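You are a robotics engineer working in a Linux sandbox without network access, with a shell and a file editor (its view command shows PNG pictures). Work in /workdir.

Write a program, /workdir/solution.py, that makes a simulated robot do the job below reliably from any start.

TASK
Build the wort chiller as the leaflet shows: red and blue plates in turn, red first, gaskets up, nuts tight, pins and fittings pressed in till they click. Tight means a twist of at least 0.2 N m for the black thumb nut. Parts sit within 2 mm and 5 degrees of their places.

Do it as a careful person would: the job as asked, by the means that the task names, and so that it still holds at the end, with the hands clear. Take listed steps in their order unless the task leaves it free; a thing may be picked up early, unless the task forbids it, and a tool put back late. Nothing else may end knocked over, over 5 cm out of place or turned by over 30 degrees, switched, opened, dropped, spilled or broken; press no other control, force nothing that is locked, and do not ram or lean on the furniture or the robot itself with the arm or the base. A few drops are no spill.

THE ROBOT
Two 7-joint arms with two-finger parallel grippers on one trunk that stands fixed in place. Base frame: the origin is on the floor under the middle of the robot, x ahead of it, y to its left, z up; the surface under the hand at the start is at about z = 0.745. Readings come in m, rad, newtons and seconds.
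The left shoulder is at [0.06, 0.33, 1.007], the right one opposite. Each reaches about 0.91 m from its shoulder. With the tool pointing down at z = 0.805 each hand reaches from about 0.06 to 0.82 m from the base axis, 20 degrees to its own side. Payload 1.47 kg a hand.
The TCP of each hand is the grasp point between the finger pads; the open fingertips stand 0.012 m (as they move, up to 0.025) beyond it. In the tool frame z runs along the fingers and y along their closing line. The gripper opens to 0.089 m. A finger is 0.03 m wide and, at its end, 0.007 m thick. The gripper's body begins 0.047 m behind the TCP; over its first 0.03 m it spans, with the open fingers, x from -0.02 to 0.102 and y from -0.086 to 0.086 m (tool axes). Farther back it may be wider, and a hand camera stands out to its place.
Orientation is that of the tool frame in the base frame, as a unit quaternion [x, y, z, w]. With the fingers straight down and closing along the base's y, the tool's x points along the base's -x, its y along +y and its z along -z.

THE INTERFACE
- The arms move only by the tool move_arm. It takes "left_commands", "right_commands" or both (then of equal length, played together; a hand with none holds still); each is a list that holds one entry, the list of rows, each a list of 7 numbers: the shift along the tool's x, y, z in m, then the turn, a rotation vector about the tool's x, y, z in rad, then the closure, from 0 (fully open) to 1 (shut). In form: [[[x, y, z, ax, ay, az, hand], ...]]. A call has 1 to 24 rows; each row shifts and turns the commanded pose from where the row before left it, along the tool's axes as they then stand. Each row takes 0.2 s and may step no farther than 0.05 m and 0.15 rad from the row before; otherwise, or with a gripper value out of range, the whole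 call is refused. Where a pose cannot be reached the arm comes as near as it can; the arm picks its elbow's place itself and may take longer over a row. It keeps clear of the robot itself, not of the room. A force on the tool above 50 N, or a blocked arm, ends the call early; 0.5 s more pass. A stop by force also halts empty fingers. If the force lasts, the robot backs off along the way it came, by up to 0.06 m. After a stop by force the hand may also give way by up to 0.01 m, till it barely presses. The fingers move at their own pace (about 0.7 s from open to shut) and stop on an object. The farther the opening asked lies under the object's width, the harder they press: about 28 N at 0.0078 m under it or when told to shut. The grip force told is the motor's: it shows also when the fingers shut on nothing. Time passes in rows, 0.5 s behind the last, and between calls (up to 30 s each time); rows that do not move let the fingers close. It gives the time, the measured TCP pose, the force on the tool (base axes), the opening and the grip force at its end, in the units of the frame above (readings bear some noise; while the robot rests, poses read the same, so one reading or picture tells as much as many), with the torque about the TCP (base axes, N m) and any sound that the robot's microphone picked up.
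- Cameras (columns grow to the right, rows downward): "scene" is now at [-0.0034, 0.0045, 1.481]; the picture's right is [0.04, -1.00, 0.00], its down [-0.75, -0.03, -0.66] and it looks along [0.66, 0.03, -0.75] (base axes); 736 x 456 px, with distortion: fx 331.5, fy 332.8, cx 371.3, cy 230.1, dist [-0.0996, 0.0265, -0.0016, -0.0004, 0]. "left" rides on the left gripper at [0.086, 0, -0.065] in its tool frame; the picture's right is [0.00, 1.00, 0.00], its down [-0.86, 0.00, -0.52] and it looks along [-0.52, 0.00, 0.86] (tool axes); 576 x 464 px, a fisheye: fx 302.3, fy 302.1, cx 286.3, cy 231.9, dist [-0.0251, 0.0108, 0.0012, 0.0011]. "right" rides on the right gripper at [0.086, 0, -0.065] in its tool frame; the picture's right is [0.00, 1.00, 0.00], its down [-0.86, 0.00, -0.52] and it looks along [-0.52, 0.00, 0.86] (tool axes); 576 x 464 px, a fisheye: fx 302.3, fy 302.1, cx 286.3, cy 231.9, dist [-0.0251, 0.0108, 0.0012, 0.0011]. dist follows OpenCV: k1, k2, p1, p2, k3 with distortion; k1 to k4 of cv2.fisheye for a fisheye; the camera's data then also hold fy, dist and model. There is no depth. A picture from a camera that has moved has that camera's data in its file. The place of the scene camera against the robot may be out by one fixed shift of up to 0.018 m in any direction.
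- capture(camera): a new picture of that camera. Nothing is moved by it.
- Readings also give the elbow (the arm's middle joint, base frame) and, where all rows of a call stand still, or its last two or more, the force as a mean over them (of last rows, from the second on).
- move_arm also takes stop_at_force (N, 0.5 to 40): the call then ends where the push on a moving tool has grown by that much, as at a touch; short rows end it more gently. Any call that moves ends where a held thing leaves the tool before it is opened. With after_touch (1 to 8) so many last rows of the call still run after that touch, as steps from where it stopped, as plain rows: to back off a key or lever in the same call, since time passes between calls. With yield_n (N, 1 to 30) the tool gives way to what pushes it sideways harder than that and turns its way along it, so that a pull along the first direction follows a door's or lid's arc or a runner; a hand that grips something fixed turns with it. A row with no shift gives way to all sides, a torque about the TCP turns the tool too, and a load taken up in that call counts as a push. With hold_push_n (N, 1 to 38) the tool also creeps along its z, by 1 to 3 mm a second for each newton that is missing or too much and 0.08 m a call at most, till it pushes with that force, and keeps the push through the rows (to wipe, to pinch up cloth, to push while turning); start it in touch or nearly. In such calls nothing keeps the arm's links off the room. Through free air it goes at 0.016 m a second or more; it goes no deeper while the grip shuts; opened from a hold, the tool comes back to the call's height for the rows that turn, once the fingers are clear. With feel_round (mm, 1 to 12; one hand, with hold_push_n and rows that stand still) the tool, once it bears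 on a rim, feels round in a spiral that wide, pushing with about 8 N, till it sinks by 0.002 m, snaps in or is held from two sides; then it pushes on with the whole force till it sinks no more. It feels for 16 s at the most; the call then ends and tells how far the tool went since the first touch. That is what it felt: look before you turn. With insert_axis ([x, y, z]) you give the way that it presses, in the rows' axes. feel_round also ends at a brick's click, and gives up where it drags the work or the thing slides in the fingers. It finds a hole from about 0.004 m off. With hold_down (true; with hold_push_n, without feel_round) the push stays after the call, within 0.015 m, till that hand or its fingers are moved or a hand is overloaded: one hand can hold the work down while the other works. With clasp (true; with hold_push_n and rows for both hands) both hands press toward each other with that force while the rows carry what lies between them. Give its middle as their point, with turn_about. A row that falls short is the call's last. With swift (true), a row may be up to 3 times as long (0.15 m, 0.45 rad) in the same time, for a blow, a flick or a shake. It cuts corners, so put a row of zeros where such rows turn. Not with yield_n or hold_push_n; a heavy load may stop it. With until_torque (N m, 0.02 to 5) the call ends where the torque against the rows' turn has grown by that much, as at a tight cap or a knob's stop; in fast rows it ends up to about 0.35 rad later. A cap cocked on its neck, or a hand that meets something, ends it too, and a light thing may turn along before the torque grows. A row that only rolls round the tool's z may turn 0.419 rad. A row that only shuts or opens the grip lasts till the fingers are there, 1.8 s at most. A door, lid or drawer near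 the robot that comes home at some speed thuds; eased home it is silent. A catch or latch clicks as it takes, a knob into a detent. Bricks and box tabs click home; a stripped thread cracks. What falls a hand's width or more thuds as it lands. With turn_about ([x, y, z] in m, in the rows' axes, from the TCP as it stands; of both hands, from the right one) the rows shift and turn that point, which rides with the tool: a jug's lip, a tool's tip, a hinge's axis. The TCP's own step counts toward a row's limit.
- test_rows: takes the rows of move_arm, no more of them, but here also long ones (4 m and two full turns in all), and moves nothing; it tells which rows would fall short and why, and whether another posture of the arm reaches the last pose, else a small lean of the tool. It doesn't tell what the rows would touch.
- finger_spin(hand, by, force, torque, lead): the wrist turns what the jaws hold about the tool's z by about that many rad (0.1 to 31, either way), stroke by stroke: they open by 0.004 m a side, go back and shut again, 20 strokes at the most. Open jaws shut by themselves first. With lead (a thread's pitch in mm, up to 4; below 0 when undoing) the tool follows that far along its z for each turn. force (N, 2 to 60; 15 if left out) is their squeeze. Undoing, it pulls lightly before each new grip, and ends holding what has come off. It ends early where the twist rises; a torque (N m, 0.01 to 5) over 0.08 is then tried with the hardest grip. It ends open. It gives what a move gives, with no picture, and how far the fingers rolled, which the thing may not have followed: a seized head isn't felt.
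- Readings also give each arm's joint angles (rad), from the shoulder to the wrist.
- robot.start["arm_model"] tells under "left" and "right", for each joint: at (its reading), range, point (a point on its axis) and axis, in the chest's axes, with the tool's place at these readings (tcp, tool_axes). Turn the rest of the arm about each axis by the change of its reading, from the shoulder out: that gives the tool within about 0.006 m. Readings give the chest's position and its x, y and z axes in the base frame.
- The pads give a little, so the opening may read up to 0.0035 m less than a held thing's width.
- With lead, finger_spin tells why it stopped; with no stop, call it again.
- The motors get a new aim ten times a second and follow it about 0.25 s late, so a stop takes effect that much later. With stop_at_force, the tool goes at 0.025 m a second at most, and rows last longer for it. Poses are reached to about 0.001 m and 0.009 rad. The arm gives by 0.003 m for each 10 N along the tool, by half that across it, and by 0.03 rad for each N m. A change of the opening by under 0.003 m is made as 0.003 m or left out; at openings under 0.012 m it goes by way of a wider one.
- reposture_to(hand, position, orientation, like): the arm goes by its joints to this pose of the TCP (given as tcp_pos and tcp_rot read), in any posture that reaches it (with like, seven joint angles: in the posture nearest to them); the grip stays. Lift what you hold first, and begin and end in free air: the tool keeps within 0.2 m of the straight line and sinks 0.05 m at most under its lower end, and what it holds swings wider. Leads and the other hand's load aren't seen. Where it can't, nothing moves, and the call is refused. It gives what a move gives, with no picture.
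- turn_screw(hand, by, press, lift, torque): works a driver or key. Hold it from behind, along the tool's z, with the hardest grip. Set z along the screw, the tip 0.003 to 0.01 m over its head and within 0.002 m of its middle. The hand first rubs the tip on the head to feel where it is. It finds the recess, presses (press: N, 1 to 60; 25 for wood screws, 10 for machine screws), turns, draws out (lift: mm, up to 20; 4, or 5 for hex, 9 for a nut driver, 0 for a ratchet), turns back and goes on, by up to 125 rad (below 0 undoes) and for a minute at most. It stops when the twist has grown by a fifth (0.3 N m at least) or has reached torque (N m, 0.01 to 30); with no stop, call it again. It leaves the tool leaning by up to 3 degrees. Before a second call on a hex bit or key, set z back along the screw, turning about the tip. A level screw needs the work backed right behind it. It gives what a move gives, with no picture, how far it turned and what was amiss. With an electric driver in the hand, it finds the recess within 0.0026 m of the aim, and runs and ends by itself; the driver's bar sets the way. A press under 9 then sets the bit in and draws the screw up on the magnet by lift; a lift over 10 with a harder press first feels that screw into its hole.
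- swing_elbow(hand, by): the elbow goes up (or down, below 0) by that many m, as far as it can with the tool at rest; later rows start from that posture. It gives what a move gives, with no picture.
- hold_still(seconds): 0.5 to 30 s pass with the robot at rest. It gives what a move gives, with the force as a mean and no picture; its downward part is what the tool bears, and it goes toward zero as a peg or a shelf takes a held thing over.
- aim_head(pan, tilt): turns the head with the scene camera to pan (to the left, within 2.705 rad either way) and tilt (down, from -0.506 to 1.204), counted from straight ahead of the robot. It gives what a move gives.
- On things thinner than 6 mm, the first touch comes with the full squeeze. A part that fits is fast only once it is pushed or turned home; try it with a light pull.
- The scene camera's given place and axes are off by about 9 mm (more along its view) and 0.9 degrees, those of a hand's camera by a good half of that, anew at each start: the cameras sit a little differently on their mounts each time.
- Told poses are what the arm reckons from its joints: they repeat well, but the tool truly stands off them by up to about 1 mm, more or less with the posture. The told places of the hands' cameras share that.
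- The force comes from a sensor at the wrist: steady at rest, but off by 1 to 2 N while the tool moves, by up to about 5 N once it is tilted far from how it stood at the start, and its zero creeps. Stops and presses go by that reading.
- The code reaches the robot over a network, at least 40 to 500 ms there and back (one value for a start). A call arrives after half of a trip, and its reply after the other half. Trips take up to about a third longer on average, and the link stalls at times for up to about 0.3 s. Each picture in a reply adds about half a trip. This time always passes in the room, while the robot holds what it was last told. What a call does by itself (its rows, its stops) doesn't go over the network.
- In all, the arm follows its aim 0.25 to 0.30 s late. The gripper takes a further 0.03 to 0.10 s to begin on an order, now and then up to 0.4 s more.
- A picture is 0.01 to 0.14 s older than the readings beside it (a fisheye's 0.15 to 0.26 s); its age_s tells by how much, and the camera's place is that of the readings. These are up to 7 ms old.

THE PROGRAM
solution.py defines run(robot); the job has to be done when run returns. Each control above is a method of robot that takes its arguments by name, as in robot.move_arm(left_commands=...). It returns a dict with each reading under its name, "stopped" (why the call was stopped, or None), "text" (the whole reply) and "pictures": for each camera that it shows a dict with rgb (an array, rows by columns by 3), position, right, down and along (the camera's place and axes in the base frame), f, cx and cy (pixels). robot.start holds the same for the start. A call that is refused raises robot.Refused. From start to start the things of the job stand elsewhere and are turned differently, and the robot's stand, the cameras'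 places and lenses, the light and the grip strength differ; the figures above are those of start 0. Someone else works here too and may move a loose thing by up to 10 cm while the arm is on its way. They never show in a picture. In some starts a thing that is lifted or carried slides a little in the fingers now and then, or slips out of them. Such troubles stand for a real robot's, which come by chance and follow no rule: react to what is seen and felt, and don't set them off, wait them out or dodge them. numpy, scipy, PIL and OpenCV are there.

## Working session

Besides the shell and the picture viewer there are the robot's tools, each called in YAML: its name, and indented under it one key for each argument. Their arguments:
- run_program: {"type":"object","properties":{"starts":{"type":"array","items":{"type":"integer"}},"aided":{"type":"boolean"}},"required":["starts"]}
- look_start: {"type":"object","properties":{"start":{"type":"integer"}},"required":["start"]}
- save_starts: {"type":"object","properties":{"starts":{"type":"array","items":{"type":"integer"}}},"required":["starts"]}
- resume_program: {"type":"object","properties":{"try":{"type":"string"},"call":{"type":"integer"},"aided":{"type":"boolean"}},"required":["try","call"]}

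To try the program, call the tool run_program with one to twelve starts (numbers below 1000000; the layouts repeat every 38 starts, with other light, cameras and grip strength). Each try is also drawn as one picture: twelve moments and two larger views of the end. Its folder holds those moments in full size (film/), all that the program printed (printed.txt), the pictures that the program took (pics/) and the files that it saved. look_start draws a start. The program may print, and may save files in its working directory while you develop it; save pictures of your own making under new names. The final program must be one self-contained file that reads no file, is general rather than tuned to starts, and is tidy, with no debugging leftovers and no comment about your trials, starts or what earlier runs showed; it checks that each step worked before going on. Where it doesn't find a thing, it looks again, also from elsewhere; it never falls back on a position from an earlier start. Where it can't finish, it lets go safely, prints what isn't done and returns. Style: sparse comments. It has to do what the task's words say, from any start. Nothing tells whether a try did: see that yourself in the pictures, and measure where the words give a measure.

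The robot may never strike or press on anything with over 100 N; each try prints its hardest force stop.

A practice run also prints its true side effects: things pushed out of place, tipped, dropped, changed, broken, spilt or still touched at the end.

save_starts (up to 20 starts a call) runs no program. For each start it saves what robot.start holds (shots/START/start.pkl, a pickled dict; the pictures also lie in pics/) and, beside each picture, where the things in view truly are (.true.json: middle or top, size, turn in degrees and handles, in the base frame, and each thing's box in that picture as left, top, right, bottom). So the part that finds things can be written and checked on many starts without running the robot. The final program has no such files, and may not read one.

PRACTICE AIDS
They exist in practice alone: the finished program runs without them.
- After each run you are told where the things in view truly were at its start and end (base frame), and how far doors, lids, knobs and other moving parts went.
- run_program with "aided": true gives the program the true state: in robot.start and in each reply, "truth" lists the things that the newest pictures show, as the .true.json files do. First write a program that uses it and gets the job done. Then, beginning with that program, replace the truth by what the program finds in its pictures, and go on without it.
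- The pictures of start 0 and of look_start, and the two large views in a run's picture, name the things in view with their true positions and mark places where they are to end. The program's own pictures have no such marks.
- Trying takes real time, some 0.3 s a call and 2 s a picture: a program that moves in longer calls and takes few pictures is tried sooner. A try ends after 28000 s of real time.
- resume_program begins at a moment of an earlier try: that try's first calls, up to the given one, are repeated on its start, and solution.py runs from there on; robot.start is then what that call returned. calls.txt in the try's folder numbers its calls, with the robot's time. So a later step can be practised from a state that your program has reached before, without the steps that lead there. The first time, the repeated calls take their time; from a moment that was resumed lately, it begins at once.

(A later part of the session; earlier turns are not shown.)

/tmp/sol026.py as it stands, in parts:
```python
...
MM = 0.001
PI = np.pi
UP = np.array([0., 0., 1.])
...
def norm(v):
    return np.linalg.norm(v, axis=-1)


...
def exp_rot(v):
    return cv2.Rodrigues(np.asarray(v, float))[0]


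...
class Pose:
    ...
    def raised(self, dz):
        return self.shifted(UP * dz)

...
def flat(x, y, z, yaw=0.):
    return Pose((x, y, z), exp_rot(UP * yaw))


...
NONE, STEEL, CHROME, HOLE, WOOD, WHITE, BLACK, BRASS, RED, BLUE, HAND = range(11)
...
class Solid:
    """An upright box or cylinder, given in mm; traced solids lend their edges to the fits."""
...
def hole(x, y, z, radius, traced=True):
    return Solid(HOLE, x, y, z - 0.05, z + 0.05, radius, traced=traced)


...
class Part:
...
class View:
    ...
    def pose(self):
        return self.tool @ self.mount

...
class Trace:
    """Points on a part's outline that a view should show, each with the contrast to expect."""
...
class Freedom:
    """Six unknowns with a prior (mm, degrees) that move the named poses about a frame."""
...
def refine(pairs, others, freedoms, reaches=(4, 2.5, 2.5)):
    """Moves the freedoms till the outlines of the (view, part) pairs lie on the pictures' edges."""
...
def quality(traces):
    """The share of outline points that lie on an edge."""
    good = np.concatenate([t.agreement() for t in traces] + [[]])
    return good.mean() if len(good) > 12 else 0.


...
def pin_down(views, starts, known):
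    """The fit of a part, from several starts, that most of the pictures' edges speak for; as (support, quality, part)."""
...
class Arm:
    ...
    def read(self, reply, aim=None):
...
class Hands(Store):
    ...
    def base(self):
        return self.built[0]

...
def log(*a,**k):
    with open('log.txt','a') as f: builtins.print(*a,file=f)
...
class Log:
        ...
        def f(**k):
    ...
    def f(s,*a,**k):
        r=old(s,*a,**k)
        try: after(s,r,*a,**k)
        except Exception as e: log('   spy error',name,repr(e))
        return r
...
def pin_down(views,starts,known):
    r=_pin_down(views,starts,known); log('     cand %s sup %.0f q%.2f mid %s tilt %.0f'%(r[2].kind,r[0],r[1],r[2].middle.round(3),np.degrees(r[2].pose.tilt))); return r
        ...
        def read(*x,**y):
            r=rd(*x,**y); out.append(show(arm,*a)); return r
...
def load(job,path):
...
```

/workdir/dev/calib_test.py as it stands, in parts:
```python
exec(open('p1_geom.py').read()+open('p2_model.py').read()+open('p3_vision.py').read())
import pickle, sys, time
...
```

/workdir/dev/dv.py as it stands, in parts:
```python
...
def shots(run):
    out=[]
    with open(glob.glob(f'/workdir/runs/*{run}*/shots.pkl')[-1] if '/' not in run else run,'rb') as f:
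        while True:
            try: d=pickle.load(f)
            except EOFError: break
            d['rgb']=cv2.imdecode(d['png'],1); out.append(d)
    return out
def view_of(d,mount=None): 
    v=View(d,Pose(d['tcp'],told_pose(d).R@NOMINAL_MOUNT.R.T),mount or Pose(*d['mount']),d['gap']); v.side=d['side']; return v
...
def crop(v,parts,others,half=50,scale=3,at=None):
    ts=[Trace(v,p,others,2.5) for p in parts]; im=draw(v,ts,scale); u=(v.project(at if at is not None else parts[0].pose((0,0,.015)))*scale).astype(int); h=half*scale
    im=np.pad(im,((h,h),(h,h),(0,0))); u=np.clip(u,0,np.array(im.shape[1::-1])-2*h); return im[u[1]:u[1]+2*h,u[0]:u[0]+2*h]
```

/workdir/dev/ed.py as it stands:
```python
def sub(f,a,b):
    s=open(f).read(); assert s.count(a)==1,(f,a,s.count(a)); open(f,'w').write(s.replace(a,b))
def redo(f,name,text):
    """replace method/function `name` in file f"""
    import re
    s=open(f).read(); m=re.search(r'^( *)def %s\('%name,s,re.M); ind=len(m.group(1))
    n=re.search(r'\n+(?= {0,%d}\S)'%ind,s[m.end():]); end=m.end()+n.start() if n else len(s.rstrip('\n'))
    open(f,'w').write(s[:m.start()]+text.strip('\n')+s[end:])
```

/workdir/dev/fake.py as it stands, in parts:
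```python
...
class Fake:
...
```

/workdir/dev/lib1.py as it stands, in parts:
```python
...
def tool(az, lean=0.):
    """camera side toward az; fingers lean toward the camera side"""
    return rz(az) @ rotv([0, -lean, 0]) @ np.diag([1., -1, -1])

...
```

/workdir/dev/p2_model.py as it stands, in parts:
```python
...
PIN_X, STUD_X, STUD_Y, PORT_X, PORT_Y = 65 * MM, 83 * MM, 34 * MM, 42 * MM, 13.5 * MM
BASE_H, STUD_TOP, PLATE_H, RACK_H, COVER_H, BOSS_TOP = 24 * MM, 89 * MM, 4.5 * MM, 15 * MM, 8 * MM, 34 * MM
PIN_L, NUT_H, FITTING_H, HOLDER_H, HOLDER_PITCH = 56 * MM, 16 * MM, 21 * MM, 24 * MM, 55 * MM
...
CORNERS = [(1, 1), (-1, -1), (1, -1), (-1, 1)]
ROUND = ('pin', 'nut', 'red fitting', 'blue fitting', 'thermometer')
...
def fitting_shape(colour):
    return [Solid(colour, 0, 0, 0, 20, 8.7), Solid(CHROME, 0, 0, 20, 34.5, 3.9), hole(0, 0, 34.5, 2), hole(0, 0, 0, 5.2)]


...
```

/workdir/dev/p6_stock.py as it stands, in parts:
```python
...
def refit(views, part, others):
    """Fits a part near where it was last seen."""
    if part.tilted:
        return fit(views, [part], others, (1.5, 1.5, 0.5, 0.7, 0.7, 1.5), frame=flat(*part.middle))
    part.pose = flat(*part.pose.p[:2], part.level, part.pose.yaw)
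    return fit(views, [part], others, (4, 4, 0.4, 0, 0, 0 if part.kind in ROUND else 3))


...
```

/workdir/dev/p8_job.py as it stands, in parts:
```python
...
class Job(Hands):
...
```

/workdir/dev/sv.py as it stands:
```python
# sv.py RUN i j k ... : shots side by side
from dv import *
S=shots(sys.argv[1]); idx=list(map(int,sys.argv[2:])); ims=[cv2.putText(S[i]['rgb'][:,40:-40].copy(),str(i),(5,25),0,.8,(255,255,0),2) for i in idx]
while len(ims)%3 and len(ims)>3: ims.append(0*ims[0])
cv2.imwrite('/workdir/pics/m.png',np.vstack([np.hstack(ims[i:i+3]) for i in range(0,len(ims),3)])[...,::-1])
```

View /workdir/pics/m.png

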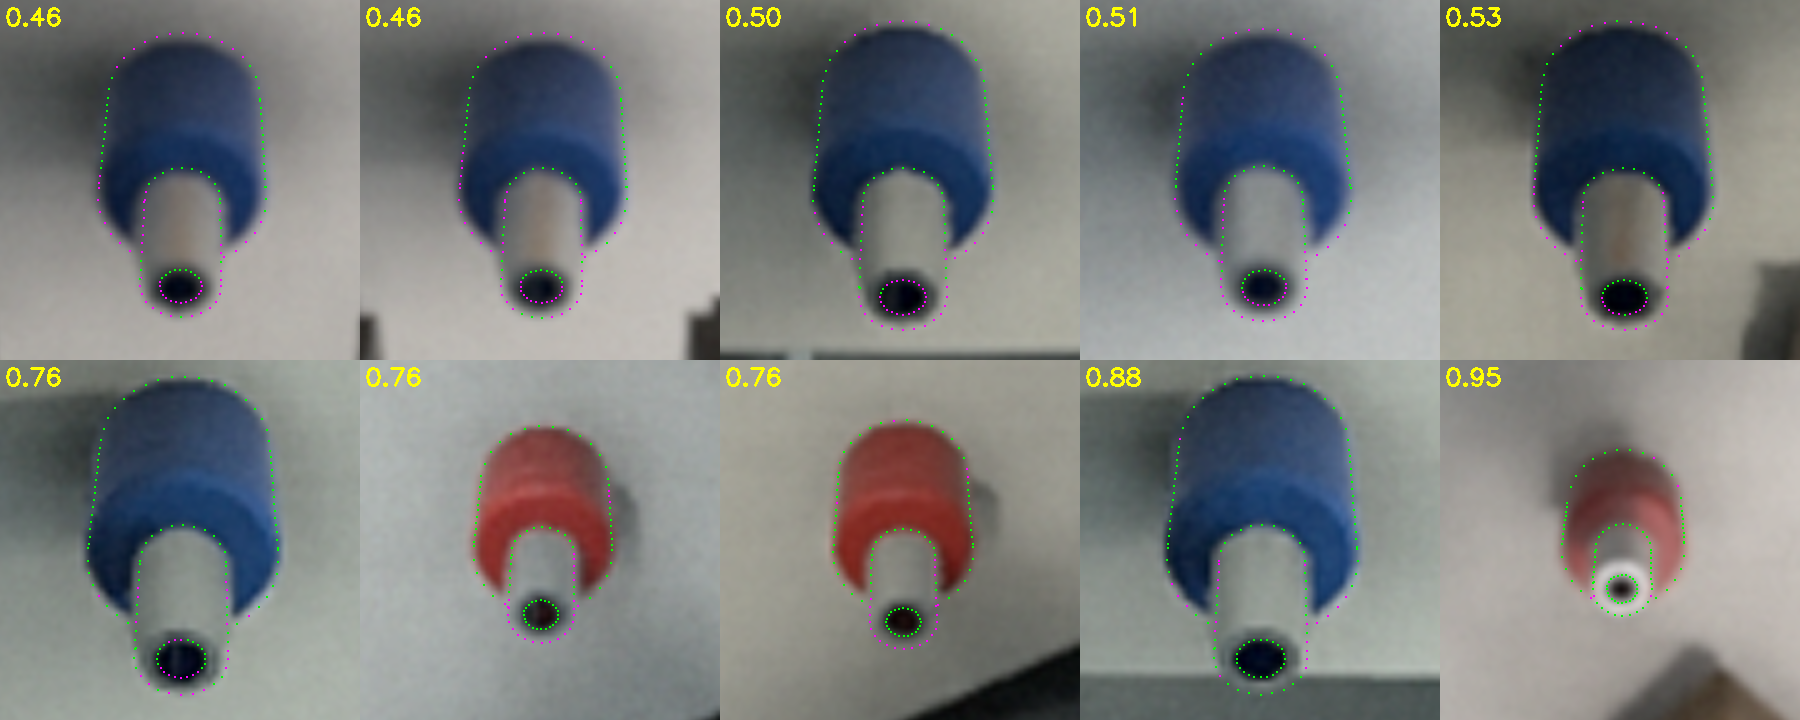

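```bash
cd /workdir/dev; cat > t49.py <<'E'
from dv import *
C=pickle.load(open('/tmp/fit_views.pkl','rb')); V=[view_of(c[4]) for c in C]
def shape(col,z0,z1,r,rb,top,rh): return [Solid(col,0,0,z0,z1,r),Solid(CHROME,0,0,z1,top,rb),hole(0,0,top,rh),hole(0,0,0,5.2)]
for a in [(0,20,8.7,3.9,34.5,2),(0.5,19.6,8.6,3.9,34.5,2),(0.5,19.6,8.6,4.2,34.5,2.3),(0.8,19.6,8.5,4.2,34.5,2.3),(0.8,19.6,8.6,4.3,35,2.3),(0.8,19.3,8.6,4.2,34.5,2.5),(0.5,19.6,8.4,4.2,34.5,2.3)]:
    q=[];sh=[]
    for c,v in zip(C,V):
        P=Part(c[1],flat(*c[3][:2],.745),shape(RED if 'red' in c[1] else BLUE,*a)); q.append(refit([v],P,[])); sh.append((v.tool.R.T@(P.pose.p-c[3]))[0])
    print(a,np.sort(q)[:8].round(2),'med %.2f'%np.median(q),'shift %.2f'%(np.mean(sh)*1e3),flush=True)
rng=np.random.default_rng(0); q=[]
for c,v in zip(C,V):
    for d in (0.012,0.02,0.03):
        a=rng.uniform(0,6.3); P=Part(c[1],flat(c[3][0]+d*np.cos(a),c[3][1]+d*np.sin(a),.745)); g=refit([v],P,[])
        if norm((P.pose.p-c[3])[:2])>.003: q.append(g)
print('false',np.sort(q)[-12:].round(2),len(q))
E
python t49.py
```

```text
(0, 20, 8.7, 3.9, 34.5, 2) [0.46 0.46 0.5  0.51 0.53 0.55 0.56 0.58] med 0.76 shift 0.01
(0.5, 19.6, 8.6, 3.9, 34.5, 2) [0.47 0.52 0.55 0.59 0.61 0.61 0.62 0.62] med 0.78 shift -0.02
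(0.5, 19.6, 8.6, 4.2, 34.5, 2.3) [0.56 0.62 0.66 0.66 0.68 0.68 0.69 0.7 ] med 0.81 shift -0.18
(0.8, 19.6, 8.5, 4.2, 34.5, 2.3) [0.58 0.61 0.62 0.63 0.66 0.66 0.67 0.7 ] med 0.81 shift -0.09
(0.8, 19.6, 8.6, 4.3, 35, 2.3) [0.55 0.62 0.65 0.65 0.65 0.68 0.69 0.69] med 0.78 shift 0.00
(0.8, 19.3, 8.6, 4.2, 34.5, 2.5) [0.6  0.61 0.63 0.67 0.69 0.7  0.71 0.71] med 0.79 shift -0.18
(0.5, 19.6, 8.4, 4.2, 34.5, 2.3) [0.59 0.59 0.6  0.62 0.64 0.65 0.66 0.69] med 0.81 shift -0.09
false [0.2  0.2  0.21 0.21 0.21 0.21 0.23 0.24 0.24 0.25 0.29 0.3 ] 300
```

```bash
cd /workdir/dev; cat > t50.py <<'E'
from t45 import *
def state(run,k,n):
    class U(pickle.Unpickler):
        def persistent_load(s,i):
            a=pickle.loads(i[1])
            if i[0]=='pose': return Pose(*a)
            p=Part(a[0] if a[0]!='junk' else 'nut',Pose(*a[1:3])); p.level,p.stray=a[3:]; return p
    d=U(open(glob.glob(f'/workdir/runs/*{run}*/state_{k}.pkl')[0],'rb')).load(); J=Job(Fake(n%38)); J.desk,J.loose,J.built,J.fixed=d['desk'],d['loose'],d['built'],d['fixed']; J.arms=[a for a in J.arms if a.side in d['arms']]
    for a in J.arms: a.mount=d['arms'][a.side][0]
    return J
if __name__=='__main__':
    for k in (12,14,15,16,18,19):
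        J=state('027_start32',k,32); print(k,[(p.kind,p.pose.p.round(3)) for p in J.loose if 'fitting' in p.kind],[p.kind for p in J.built if 'fitting' in p.kind])
E
python t50.py; grep -n "LOST" /workdir/runs/027_start32/log.txt; grep -n "red fitting" /workdir/runs/027_start32/log.txt | grep -v cand | head -20 | cut -c1-150; cat fake.py
```

```text
12 [('red fitting', array([0.682, 0.423, 0.745])), ('blue fitting', array([0.562, 0.407, 0.745])), ('blue fitting', array([0.55 , 0.347, 0.745])), ('red fitting', array([0.548, 0.485, 0.745]))] []
14 [('red fitting', array([0.683, 0.423, 0.745])), ('blue fitting', array([0.56 , 0.407, 0.745])), ('blue fitting', array([0.55 , 0.347, 0.745])), ('red fitting', array([0.548, 0.485, 0.745]))] []
15 [('red fitting', array([0.683, 0.423, 0.745])), ('blue fitting', array([0.56 , 0.407, 0.745])), ('blue fitting', array([0.549, 0.347, 0.745])), ('red fitting', array([0.548, 0.485, 0.745]))] []
16 [('red fitting', array([0.683, 0.422, 0.745])), ('blue fitting', array([0.561, 0.407, 0.745])), ('blue fitting', array([0.549, 0.346, 0.745]))] []
18 [('blue fitting', array([0.56 , 0.407, 0.745])), ('blue fitting', array([0.549, 0.347, 0.745]))] ['red fitting']
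19 [('blue fitting', array([0.561, 0.407, 0.745])), ('blue fitting', array([0.549, 0.346, 0.745]))] ['red fitting']
3:   search [0.826 0.104 0.755] ['red fitting'] shot 12 call 37
13:   search [0.542 0.48  0.745] ['red fitting'] shot 15 call 47
17:   enter red fitting [0.5478 0.4854 0.745 ] yaw 0 tilt 0 stray
452:== 17 a red fitting call 846 t 1632
453:   pick left red fitting [0.6833 0.4218 0.7452] lean 0 cant 0 p[ 0.  0. 32.] seat
454:   fit red fitting v[171] q0.70 p[0.683  0.4226 0.745 ] d[ 0.  0. -0.] dyaw0.0 tilt0.0
455:   fit red fitting v[172] q0.63 p[0.6826 0.4224 0.7449] d[-0.4 -0.2 -0.1] dyaw0.0 tilt0.0
457:   DROP red fitting f 0.61 call 860
458:   TROUBLE Lost('the red fitting slipped out of the hand') at [0.6487 0.1905 0.8877] call 861
459:   search [0.649 0.19  0.866] ['red fitting'] shot 173 call 864
462:   sweep_again 0 ['red fitting'] shot 176 call 874
463:   search [ 0.744 -0.06   0.755] ['red fitting'] shot 186 call 910
466:   enter red fitting [ 0.7333 -0.0566  0.7535] yaw -24 tilt 91 stray
468:   pick right red fitting [ 0.7333 -0.0566  0.7535] lean 91 cant 89 p[-21.  -6.  17.] SHIFT
469:   fit red fitting v[189] q0.54 p[ 0.7332 -0.0564  0.7534] d[-0.2  0.1 -0. ] dyaw1.0 tilt91.2
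470:   fit red fitting v[190] q0.53 p[ 0.7331 -0.057   0.7534] d[-0.1 -0.5 -0.1] dyaw2.6 tilt91.4
472:   shift red fitting True
474:   search [ 0.726 -0.02   0.754] ['red fitting'] shot 191 call 938
477:   enter red fitting [ 0.7284 -0.0208  0.7535] yaw -113 tilt 88 stray
479:   pick right red fitting [ 0.7284 -0.0208  0.7535] lean 80 cant 0 p[-21.   0.  25.] SHIFT
# kinematics-only stand-in for the robot
from dv import *
class Fake:
    class Refused(Exception): pass
    def __init__(s,n):
        s.start=start(n); s.state=dict(s.start); s.kin={k:Kinematics(s.start['arm_model'][k],np.array(s.start['chest position'])) for k in ('left','right')}; s.log=[]
    def put(s,side,pose,q):
        s.state.update({side+'_tcp_pos':pose.p,side+'_tcp_rot':Rotation.from_matrix(pose.R).as_quat(),side+'_joint angles':q,'text':'','stopped':None}); return dict(s.state)
    def reposture_to(s,hand,position,orientation,like):
        s.log.append(('jump',hand,np.round(position,3))); return s.put(hand,Pose(position,Rotation.from_quat(orientation).as_matrix()),np.array(like))
    def move_arm(s,**k):
        side='left' if 'left_commands' in k else 'right'; P=Pose(s.state[side+'_tcp_pos'],Rotation.from_quat(s.state[side+'_tcp_rot']).as_matrix()); q=np.array(s.state[side+'_joint angles'])
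        for r in k[side+'_commands'][0]:
            P=P@Pose(r[:3],exp_rot(r[3:6])); q2=s.kin[side].solve(P,q,q[2])
            if q2 is None: s.log.append(('SHORT',side,P.p.round(3)))
            else: q=q2
        s.state[side+'_finger_gap']=FULL_GAP*(1-r[6]); s.log.append(('move',side,P.p.round(3))); return s.put(side,P,q)
    def hold_still(s,seconds): return dict(s.state)
    def capture(s,camera): return dict(s.state)
```

```bash
cd /workdir/dev; a=$(grep -n "call 585" /workdir/runs/027_start32/log.txt | head -1 | cut -d: -f1); sed -n "$a,+62p" /workdir/runs/027_start32/log.txt | grep -v "cand .* q0\.[0-5]" | cut -c1-150; python sv.py 027_start32 114 115 118 119 120 124
```

```text
   search [0.593 0.138 0.869] ['nut'] shot 110 call 585
     cand nut sup 56 q0.75 mid [0.725 0.184 0.762] tilt 90
     cand nut sup 3 q0.63 mid [0.584 0.002 0.817] tilt 90
   enter nut [0.7239 0.1738 0.7623] yaw 82 tilt 90 stray
   no plan
   pick left nut [0.7239 0.1738 0.7623] lean 90 cant 0 p[-20.   5.  18.] SHIFT
   fit nut v[113] q0.88 p[0.7238 0.1739 0.7622] d[-0.1  0.1 -0.1] dyaw-0.5 tilt89.8
   fit nut v[114] q0.72 p[0.724  0.1744 0.7624] d[0.2 0.5 0.2] dyaw-0.6 tilt89.9
   take True gap 23.6 F[ 0.2 -0.5  0. ]
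   shift nut True
   #609 move_arm >> stopped in row 1 (left hand): FORCE
   set down at [0.5765 0.1897 0.7568]
   search [0.577 0.19  0.757] ['nut'] shot 115 call 612
     cand nut sup 73 q0.80 mid [0.585 0.196 0.758] tilt 90
     cand nut sup 16 q0.62 mid [0.563 0.118 0.756] tilt 90
     cand nut sup 73 q0.80 mid [0.585 0.196 0.758] tilt 90
   enter nut [0.5748 0.1932 0.7575] yaw 15 tilt 90 stray
   no plan
   pick left nut [0.5748 0.1932 0.7575] lean 70 cant 0 p[-20.   0.  26.] SHIFT
   fit nut v[118] q1.00 p[0.5745 0.1935 0.7574] d[-0.3  0.3 -0.1] dyaw0.1 tilt90.0
   fit nut v[119] q1.00 p[0.5738 0.1931 0.7572] d[-0.8 -0.4 -0.2] dyaw0.1 tilt90.1
   take True gap 23.2 F[-0.1 -0.6  0.1]
   shift nut True
   #638 move_arm >> stopped in row 1 (left hand): FORCE
   set down at [0.7264 0.0096 0.749 ]
   search [0.726 0.01  0.749] ['nut'] shot 120 call 641
     cand nut sup 44 q0.66 mid [0.74  0.049 0.756] tilt 0
     cand nut sup 66 q0.82 mid [0.74  0.049 0.751] tilt 180
   enter nut [0.7397 0.0494 0.7614] yaw -90 tilt 180 stray
   no plan
   pick left nut [0.7397 0.0494 0.7614] lean 130 cant 0 p[  3.  11. -14.] SHIFT
   fit nut v[123] q0.54 p[0.7396 0.0491 0.7614] d[-0.1 -0.2  0. ] dyaw-32.1 tilt180.0
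   fit nut v[124] q0.62 p[0.7395 0.0495 0.7615] d[-0.2  0.4  0.1] dyaw-19.5 tilt180.0
   take True gap 23.6 F[ 1.1 -1.6  0.2]
   shift nut True
   #669 move_arm >> stopped in row 1 (left hand): FORCE
   #671 move_arm >> heard: thud, thud
   set down at [0.5765 0.1897 0.7648]
   search [0.577 0.19  0.765] ['nut'] shot 125 call 672
     cand nut sup 13 q0.65 mid [0.563 0.117 0.758] tilt 48
   pick left nut [0.5544 0.2715 0.7453] lean 0 cant 0 p[ 0.  0. 29.] seat
   fit nut v[128] q0.97 p[0.5539 0.2719 0.7449] d[-0.   0.  -0.1] dyaw0.0 tilt0.0
   fit nut v[129] q0.92 p[0.5535 0.2719 0.7449] d[-0.4 -0.  -0.1] dyaw0.0 tilt0.0
   take True gap 23.6 F[-0.3 -0.6  0. ]
```

View /workdir/pics/m.png

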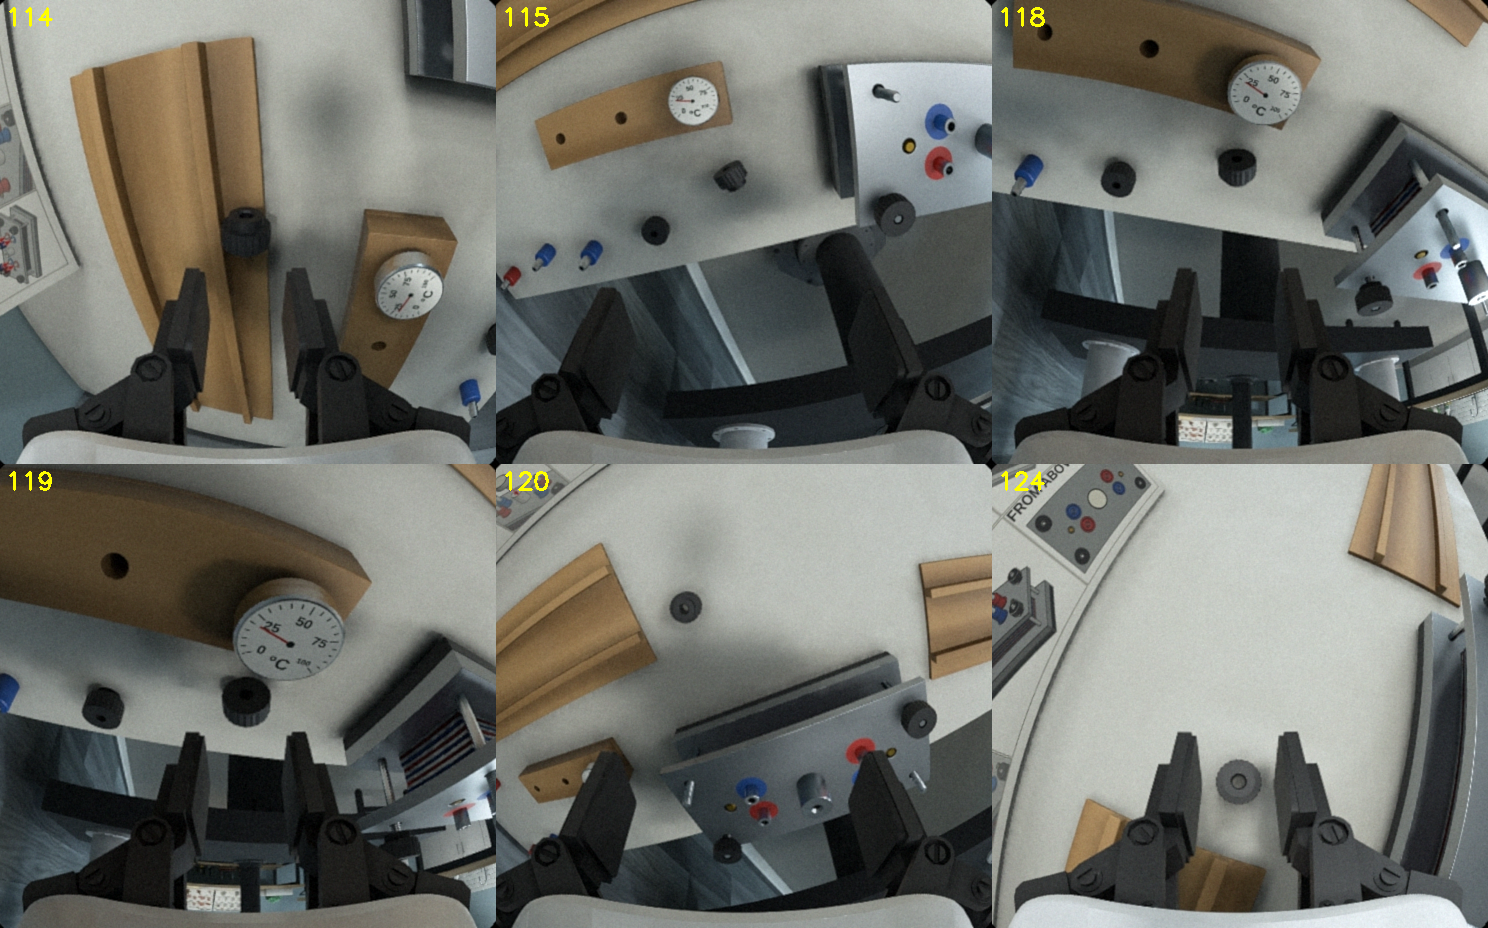

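```bash
cd /workdir/runs/027_start32; ls | head -40 | tr '\n' ' '; sed -n '606,612p;635,642p;666,673p' calls.txt | cut -c1-260
```

```text
calls.txt film film.png log.txt pics printed.txt shots.pkl solution.py state_1.pkl state_10.pkl state_11.pkl state_12.pkl state_13.pkl state_14.pkl state_15.pkl state_16.pkl state_18.pkl state_19.pkl state_2.pkl state_20.pkl state_21.pkl state_22.pkl state_3.pkl state_4.pkl state_5.pkl state_6.pkl state_7.pkl state_8.pkl state_9.pkl times.txt 606 1096.8 s move_arm
607 1099.3 s reposture_to
608 1100.8 s move_arm
609 1102.9 s move_arm
610 1104.3 s move_arm
611 1105.8 s move_arm
612 1107.3 s move_arm
635 1165.4 s reposture_to
636 1166.7 s move_arm
637 1168.4 s move_arm
638 1170.2 s move_arm
639 1171.5 s move_arm
640 1173.1 s move_arm
641 1174.4 s move_arm
642 1176.3 s move_arm
666 1248.2 s reposture_to
667 1249.9 s move_arm
668 1251.6 s move_arm
669 1253.2 s move_arm
670 1254.6 s move_arm
671 1256.1 s move_arm
672 1257.5 s move_arm
673 1260.2 s reposture_to
```

```bash
cd /workdir/dev; cat > /tmp/e2.py <<'E'
from ed import *
sub('p2_model.py','''    return [Solid(colour, 0, 0, 0, 20, 8.7), Solid(CHROME, 0, 0, 20, 34.5, 3.9), hole(0, 0, 34.5, 2), hole(0, 0, 0, 5.2)]''',
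'''    return [Solid(colour, 0, 0, 0.4, 19.6, 8.5), Solid(CHROME, 0, 0, 19.6, 34.5, 4.2), hole(0, 0, 34.5, 2.3), hole(0, 0, 0.4, 5.2)]''')
E
PYTHONPATH=. python /tmp/e2.py; cat > t51.py <<'E'
from t50 import *
ST=BASE_H+8*PLATE_H
NUTS=[flat(i*STUD_X,j*STUD_Y,STUD_TOP-NUT_H) for i,j in CORNERS]; FS=[flat(i*PORT_X,j*PORT_Y,ST+COVER_H) for i,j in CORNERS]
CASES=[('027_start34',12,34,73,'nut'),('027_start34',12,34,89,'nut'),('027_start27',13,27,99,'nut'),('027_start27',13,27,67,'nut'),('027_start32',13,32,101,'nut'),('027_start30',20,30,120,'blue fitting'),('027_start27',20,27,188,'blue fitting'),('027_start27',18,27,179,'red fitting')]
for run,k,n,i,kind in CASES:
    J=state(run,k,n); S=shots(run); V=[view_of(d) for d in S[i:i+3]]; out=[]
    for s in (NUTS if kind=='nut' else FS):
        s=J.base.pose@s
        if any(norm((p.pose.p-s.p)[:2])<.005 for p in J.built if p.kind in ROUND): continue
        starts=[Part(kind,s.raised(z*MM)) for z in range(-3,20,3)]
        if kind!='nut': starts+=[Part(kind,Pose(s.p+UP*z*MM,exp_rot(UP*a)@exp_rot([0,.4,0]))) for a in np.arange(8)*PI/4 for z in (8,12)]
        t0=time.time(); sup,q,p=pin_down(V,starts,J.things); out.append('sup%.0f q%.2f off%s t%.0f'%(sup,q,((p.pose.p-s.p)*1e3).round(0),np.degrees(p.pose.tilt)))
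    print(run,i,kind,' | '.join(out),'%.1fs'%(time.time()-t0),flush=True)
E
python t51.py
```

```text
027_start34 73 nut sup58 q0.64 off[ 0.  1. -0.] t0 | sup-4 q0.27 off[-5. -1. 15.] t0 | sup-37 q0.19 off[ 0.  1. -3.] t0 | sup-10 q0.27 off[4. 3. 3.] t0 0.7s
027_start34 89 nut sup70 q0.69 off[0. 1. 0.] t0 | sup-5 q0.35 off[ 1.  5. -0.] t0 | sup-42 q0.17 off[ 0.  1. -3.] t0 | sup4 q0.55 off[ 8. -5. 18.] t0 0.7s
027_start27 99 nut sup44 q0.60 off[1. 1. 4.] t0 | sup-6 q0.32 off[ 5. -4.  9.] t0 | sup-28 q0.27 off[-0. -0.  2.] t0 0.9s
027_start27 67 nut sup-0 q0.39 off[ 0.  4. -0.] t0 | sup-39 q0.23 off[0. 0. 0.] t0 | sup-12 q0.27 off[ 1.  1. -0.] t0 0.7s
027_start32 101 nut sup-25 q0.28 off[ 0.  1. -1.] t0 | sup-31 q0.22 off[ 3.  0. 12.] t0 | sup-33 q0.16 off[-1.  0. -3.] t0 0.8s
027_start30 120 blue fitting sup-14 q0.35 off[-0. -0. 12.] t24 3.9s
027_start27 188 blue fitting sup-62 q0.17 off[ 4. -0. 11.] t22 | sup-44 q0.23 off[3. 1. 9.] t23 3.7s
027_start27 179 red fitting sup-28 q0.23 off[-1. -2.  8.] t24 | sup-38 q0.25 off[-1.  0. 12.] t23 | sup-36 q0.15 off[ 3. -1.  8.] t23 3.3s
```

```bash
cd /workdir/dev; cat > t52.py <<'E'
from t50 import *
ST=BASE_H+8*PLATE_H
NUTS=[flat(i*STUD_X,j*STUD_Y,STUD_TOP-NUT_H) for i,j in CORNERS]; FS=[flat(i*PORT_X,j*PORT_Y,ST+COVER_H) for i,j in CORNERS]
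CASES=[('027_start34',12,34,73,'nut'),('027_start34',12,34,89,'nut'),('027_start27',13,27,99,'nut'),('027_start27',13,27,67,'nut'),('027_start32',13,32,101,'nut'),('027_start30',20,30,120,'blue fitting'),('027_start27',20,27,188,'blue fitting'),('027_start27',18,27,179,'red fitting')]
def align(J,v):
    marks=[p for p in J.built if p.kind in ('base','cover')]; t=v.tool
    q0=quality([Trace(v,p,J.things) for p in marks]); f=Freedom(v.pose,(1,1,1,.1,.1,.1),[(v,'tool')])
    q=quality(refine([(v,p) for p in marks],J.things,[f],(8,4,2.5))); return '%.2f>%.2f%s'%(q0,q,(f.x[:3]*1e3).round(1))
for run,k,n,i,kind in CASES:
    J=state(run,k,n); S=shots(run); V=[view_of(d) for d in S[i:i+3]]; out=[]
    print('   ',[align(J,v) for v in V])
    for s in (NUTS if kind=='nut' else FS):
        s=J.base.pose@s
        if any(norm((p.pose.p-s.p)[:2])<.005 for p in J.built if p.kind in ROUND): continue
        starts=[Part(kind,s.raised(z*MM)) for z in range(-3,20,3)]
        if kind!='nut': starts+=[Part(kind,Pose(s.p+UP*z*MM,exp_rot(UP*a)@exp_rot([0,.4,0]))) for a in np.arange(8)*PI/4 for z in (8,12)]
        t0=time.time(); sup,q,p=pin_down(V,starts,J.things); out.append('sup%.0f q%.2f off%s t%.0f'%(sup,q,((p.pose.p-s.p)*1e3).round(0),np.degrees(p.pose.tilt)))
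        if run=='027_start30': cv2.imwrite('/workdir/pics/m.png',np.hstack([crop(v,[p],J.things,60,4) for v in V])[...,::-1])
    print(run,i,kind,' | '.join(out),'%.1fs'%(time.time()-t0),flush=True)
E
python t52.py
```

```text
    ['0.61>0.87[ 1.   0.  -0.9]', '0.54>0.71[ 0.6  0.7 -0.4]', '0.51>0.78[ 0.5 -0.3 -2. ]']
027_start34 73 nut sup62 q0.66 off[0. 0. 1.] t0 | sup-4 q0.27 off[-4. -3. 15.] t0 | sup-41 q0.15 off[ 0.  0. -3.] t0 | sup-9 q0.28 off[6. 4. 6.] t0 0.7s
    ['0.72>0.85[ 0.7  0.2 -0.7]', '0.57>0.71[ 0.1  0.9 -0.5]', '0.57>0.80[ 0.7 -0.1 -1.7]']
027_start34 89 nut sup64 q0.67 off[-0.  0.  1.] t0 | sup-4 q0.35 off[ 0.  3. -0.] t0 | sup-41 q0.16 off[ 0.  1. -3.] t0 | sup4 q0.55 off[ 7. -6. 18.] t0 0.7s
    ['0.76>0.90[0.2 0.2 1.2]', '0.70>0.83[-0.7 -0.4  1. ]', '0.38>0.92[ 1.1 -0.4  1.1]']
027_start27 99 nut sup45 q0.60 off[ 0. -0.  2.] t0 | sup-4 q0.34 off[ 5. -5.  9.] t0 | sup-33 q0.20 off[-1. -2. -3.] t0 0.8s
    ['0.89>0.92[0.3 0.3 0.2]', '0.80>0.91[-0.4  0.4 -0.1]', '0.69>0.94[ 1.2  0.  -1.1]']
027_start27 67 nut sup-0 q0.39 off[-0.  3. -0.] t0 | sup-41 q0.21 off[-0.  0.  0.] t0 | sup-12 q0.27 off[ 1.  1. -0.] t0 0.7s
    ['0.81>0.87[ 0.7  0.2 -0.1]', '0.91>0.92[-0.1  0.3 -0.2]', '0.82>0.87[ 0.1 -0.2 -0.4]']
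027_start32 101 nut sup-46 q0.11 off[-0. -1. -3.] t0 | sup-31 q0.21 off[ 1.  3. 18.] t0 | sup-39 q0.13 off[-1.  0. -3.] t0 0.8s
    ['0.74>0.81[ 0.3  0.1 -0.1]', '0.63>0.95[-0.6  0.   0.2]', '0.66>0.91[ 0.9 -0.6 -0.1]']
027_start30 120 blue fitting sup-26 q0.31 off[-1. -1. 12.] t22 3.9s
    ['0.87>0.85[ 0.3  0.4 -0. ]', '0.87>0.90[-0.3  0.4 -0.5]', '0.75>0.93[ 0.6 -0.2 -0.9]']
027_start27 188 blue fitting sup-65 q0.16 off[ 0.  1. -4.] t0 | sup-48 q0.19 off[ 1. -1. -4.] t0 3.8s
    ['0.80>0.81[ 0.3  0.5 -0.5]', '0.80>0.79[-0.2  0.4 -0.9]', '0.77>0.99[ 0.3 -0.3 -0.8]']
027_start27 179 red fitting sup-24 q0.26 off[-1. -2.  8.] t23 | sup-32 q0.27 off[-2.  0. 13.] t23 | sup-36 q0.15 off[ 3. -2.  8.] t23 3.3s
```

View /workdir/pics/m.png

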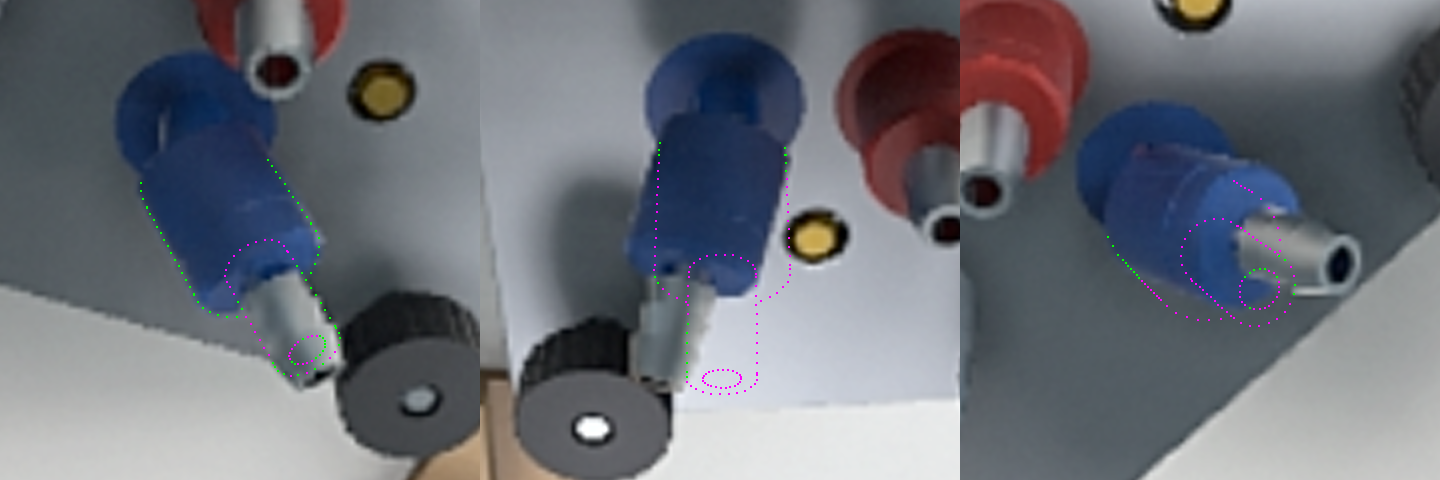

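```bash
cd /workdir/runs; python - <<'E'
import re,glob,collections,numpy as np
T=collections.defaultdict(list); F=collections.defaultdict(list)
for f in sorted(glob.glob('02[1-7]_*/log.txt')):
    C=[]
    L=open(f).read().split('\n')
    blocks=[];cur=None
    for l in L:
        if l.startswith('   search'): cur=dict(c=[],e=[]); blocks.append(cur)
        m=re.match(r' +cand (.*) sup (-?\d+) q([\d.]+) mid \[(.*)\] tilt (\d+)',l)
        if m and cur: cur['c'].append((m[1],int(m[2]),float(m[3]),np.array(m[4].split(),float)))
        m=re.match(r' +enter (.*) \[(.*)\]',l)
        if m and cur: cur['e'].append((m[1],np.array(m[2].split(),float)))
    for b in blocks:
        for k,p in b['e']:
            c=[c for c in b['c'] if c[0]==k and np.linalg.norm(c[3]-p)<0.035]
            if c: x=max(c,key=lambda c:c[1]); T[k.split()[-1]].append((x[1],x[2]))
        for c in b['c']:
            if not any(k==c[0] and np.linalg.norm(c[3]-p)<0.05 for k,p in b['e']): F[c[0].split()[-1]].append((c[1],c[2],f[:11],tuple(c[3])))
for k in T: print(k,'entered',sorted(T[k])[:10],'\n    not',sorted(F[k],key=lambda x:-x[0])[:7])
E
```

```text
fitting entered [(24, 0.53), (32, 0.52), (33, 0.53), (34, 0.53), (36, 0.55), (38, 0.55), (38, 0.56), (39, 0.58), (39, 0.59), (40, 0.56)] 
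    not [(72, 0.66, '022_start23', (np.float64(0.506), np.float64(0.244), np.float64(0.754))), (32, 0.58, '027_start30', (np.float64(0.714), np.float64(-0.087), np.float64(0.754))), (24, 0.5, '022_start26', (np.float64(0.578), np.float64(0.15), np.float64(0.753))), (19, 0.48, '027_start32', (np.float64(0.728), np.float64(0.144), np.float64(0.755))), (18, 0.89, '027_start30', (np.float64(0.684), np.float64(-0.072), np.float64(0.777))), (9, 0.45, '022_start22', (np.float64(0.95), np.float64(-0.098), np.float64(0.753))), (8, 0.66, '027_start30', (np.float64(0.689), np.float64(-0.084), np.float64(0.754)))]
thermometer entered [(23, 0.65), (27, 0.68), (28, 0.63), (47, 0.67), (52, 0.68), (58, 0.73), (68, 0.7), (71, 0.8), (77, 0.82), (80, 0.77)] 
    not [(30, 0.57, '022_start24', (np.float64(0.887), np.float64(-0.058), np.float64(0.761))), (28, 0.55, '022_start22', (np.float64(0.89), np.float64(-0.045), np.float64(0.761))), (26, 0.54, '022_start24', (np.float64(0.884), np.float64(-0.068), np.float64(0.761))), (26, 0.53, '022_start24', (np.float64(0.881), np.float64(-0.071), np.float64(0.76))), (26, 0.53, '022_start24', (np.float64(0.895), np.float64(-0.068), np.float64(0.761))), (26, 0.54, '022_start24', (np.float64(0.883), np.float64(-0.068), np.float64(0.761))), (24, 0.5, '022_start23', (np.float64(0.726), np.float64(-0.361), np.float64(0.761)))]
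pin entered [(58, 0.94), (62, 0.9), (70, 0.95), (72, 0.94), (75, 0.94), (75, 0.94), (78, 0.8), (87, 0.95), (121, 0.95), (121, 0.98)] 
    not [(44, 0.6, '022_start24', (np.float64(0.667), np.float64(0.246), np.float64(0.763))), (28, 0.58, '022_start26', (np.float64(0.673), np.float64(0.223), np.float64(0.749))), (23, 0.57, '022_start23', (np.float64(0.677), np.float64(0.249), np.float64(0.749))), (20, 0.54, '022_start26', (np.float64(0.673), np.float64(0.223), np.float64(0.749))), (18, 0.51, '022_start23', (np.float64(0.67), np.float64(0.265), np.float64(0.772))), (15, 0.49, '022_start23', (np.float64(0.674), np.float64(0.251), np.float64(0.749))), (11, 0.47, '022_start23', (np.float64(0.673), np.float64(0.251), np.float64(0.749)))]
nut entered [(3, 0.71), (46, 1.0), (49, 1.0), (51, 0.71), (51, 0.71), (51, 1.0), (52, 0.71), (52, 1.0), (52, 1.0), (52, 1.0)] 
    not [(77, 0.79, '027_start34', (np.float64(0.65), np.float64(0.106), np.float64(0.826))), (72, 0.76, '027_start34', (np.float64(0.65), np.float64(0.106), np.float64(0.826))), (71, 0.76, '027_start34', (np.float64(0.65), np.float64(0.106), np.float64(0.826))), (71, 0.76, '027_start34', (np.float64(0.65), np.float64(0.106), np.float64(0.826))), (57, 0.64, '027_start34', (np.float64(0.657), np.float64(0.099), np.float64(0.829))), (44, 0.6, '027_start27', (np.float64(0.702), np.float64(-0.06), np.float64(0.83))), (35, 0.55, '027_start34', (np.float64(0.65), np.float64(0.106), np.float64(0.827)))]
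plate entered [(652, 0.94), (720, 0.95), (771, 0.94), (821, 0.98), (833, 0.94), (853, 0.98), (871, 0.97), (897, 0.97), (911, 0.98), (912, 0.96)] 
    not [(-34, 0.24, '026_start38', (np.float64(0.752), np.float64(0.495), np.float64(0.816)))]
cover entered [(682, 0.85), (682, 0.92), (742, 0.89), (746, 0.89), (748, 0.89), (761, 0.9), (764, 0.9), (774, 0.91), (775, 0.92), (775, 0.93)] 
    not [(52, 0.5, '023_start30', (np.float64(0.91), np.float64(-0.056), np.float64(0.773))), (0, 0.4, '023_start30', (np.float64(0.894), np.float64(0.043), np.float64(0.824))), (-5, 0.37, '023_start30', (np.float64(0.904), np.float64(0.027), np.float64(0.813))), (-8, 0.37, '023_start30', (np.float64(0.878), np.float64(0.048), np.float64(0.837))), (-15, 0.35, '023_start30', (np.float64(0.846), np.float64(-0.082), np.float64(0.834))), (-24, 0.36, '023_start30', (np.float64(0.89), np.float64(-0.124), np.float64(0.804))), (-30, 0.34, '023_start30', (np.float64(0.875), np.float64(0.139), np.float64(0.808)))]
```

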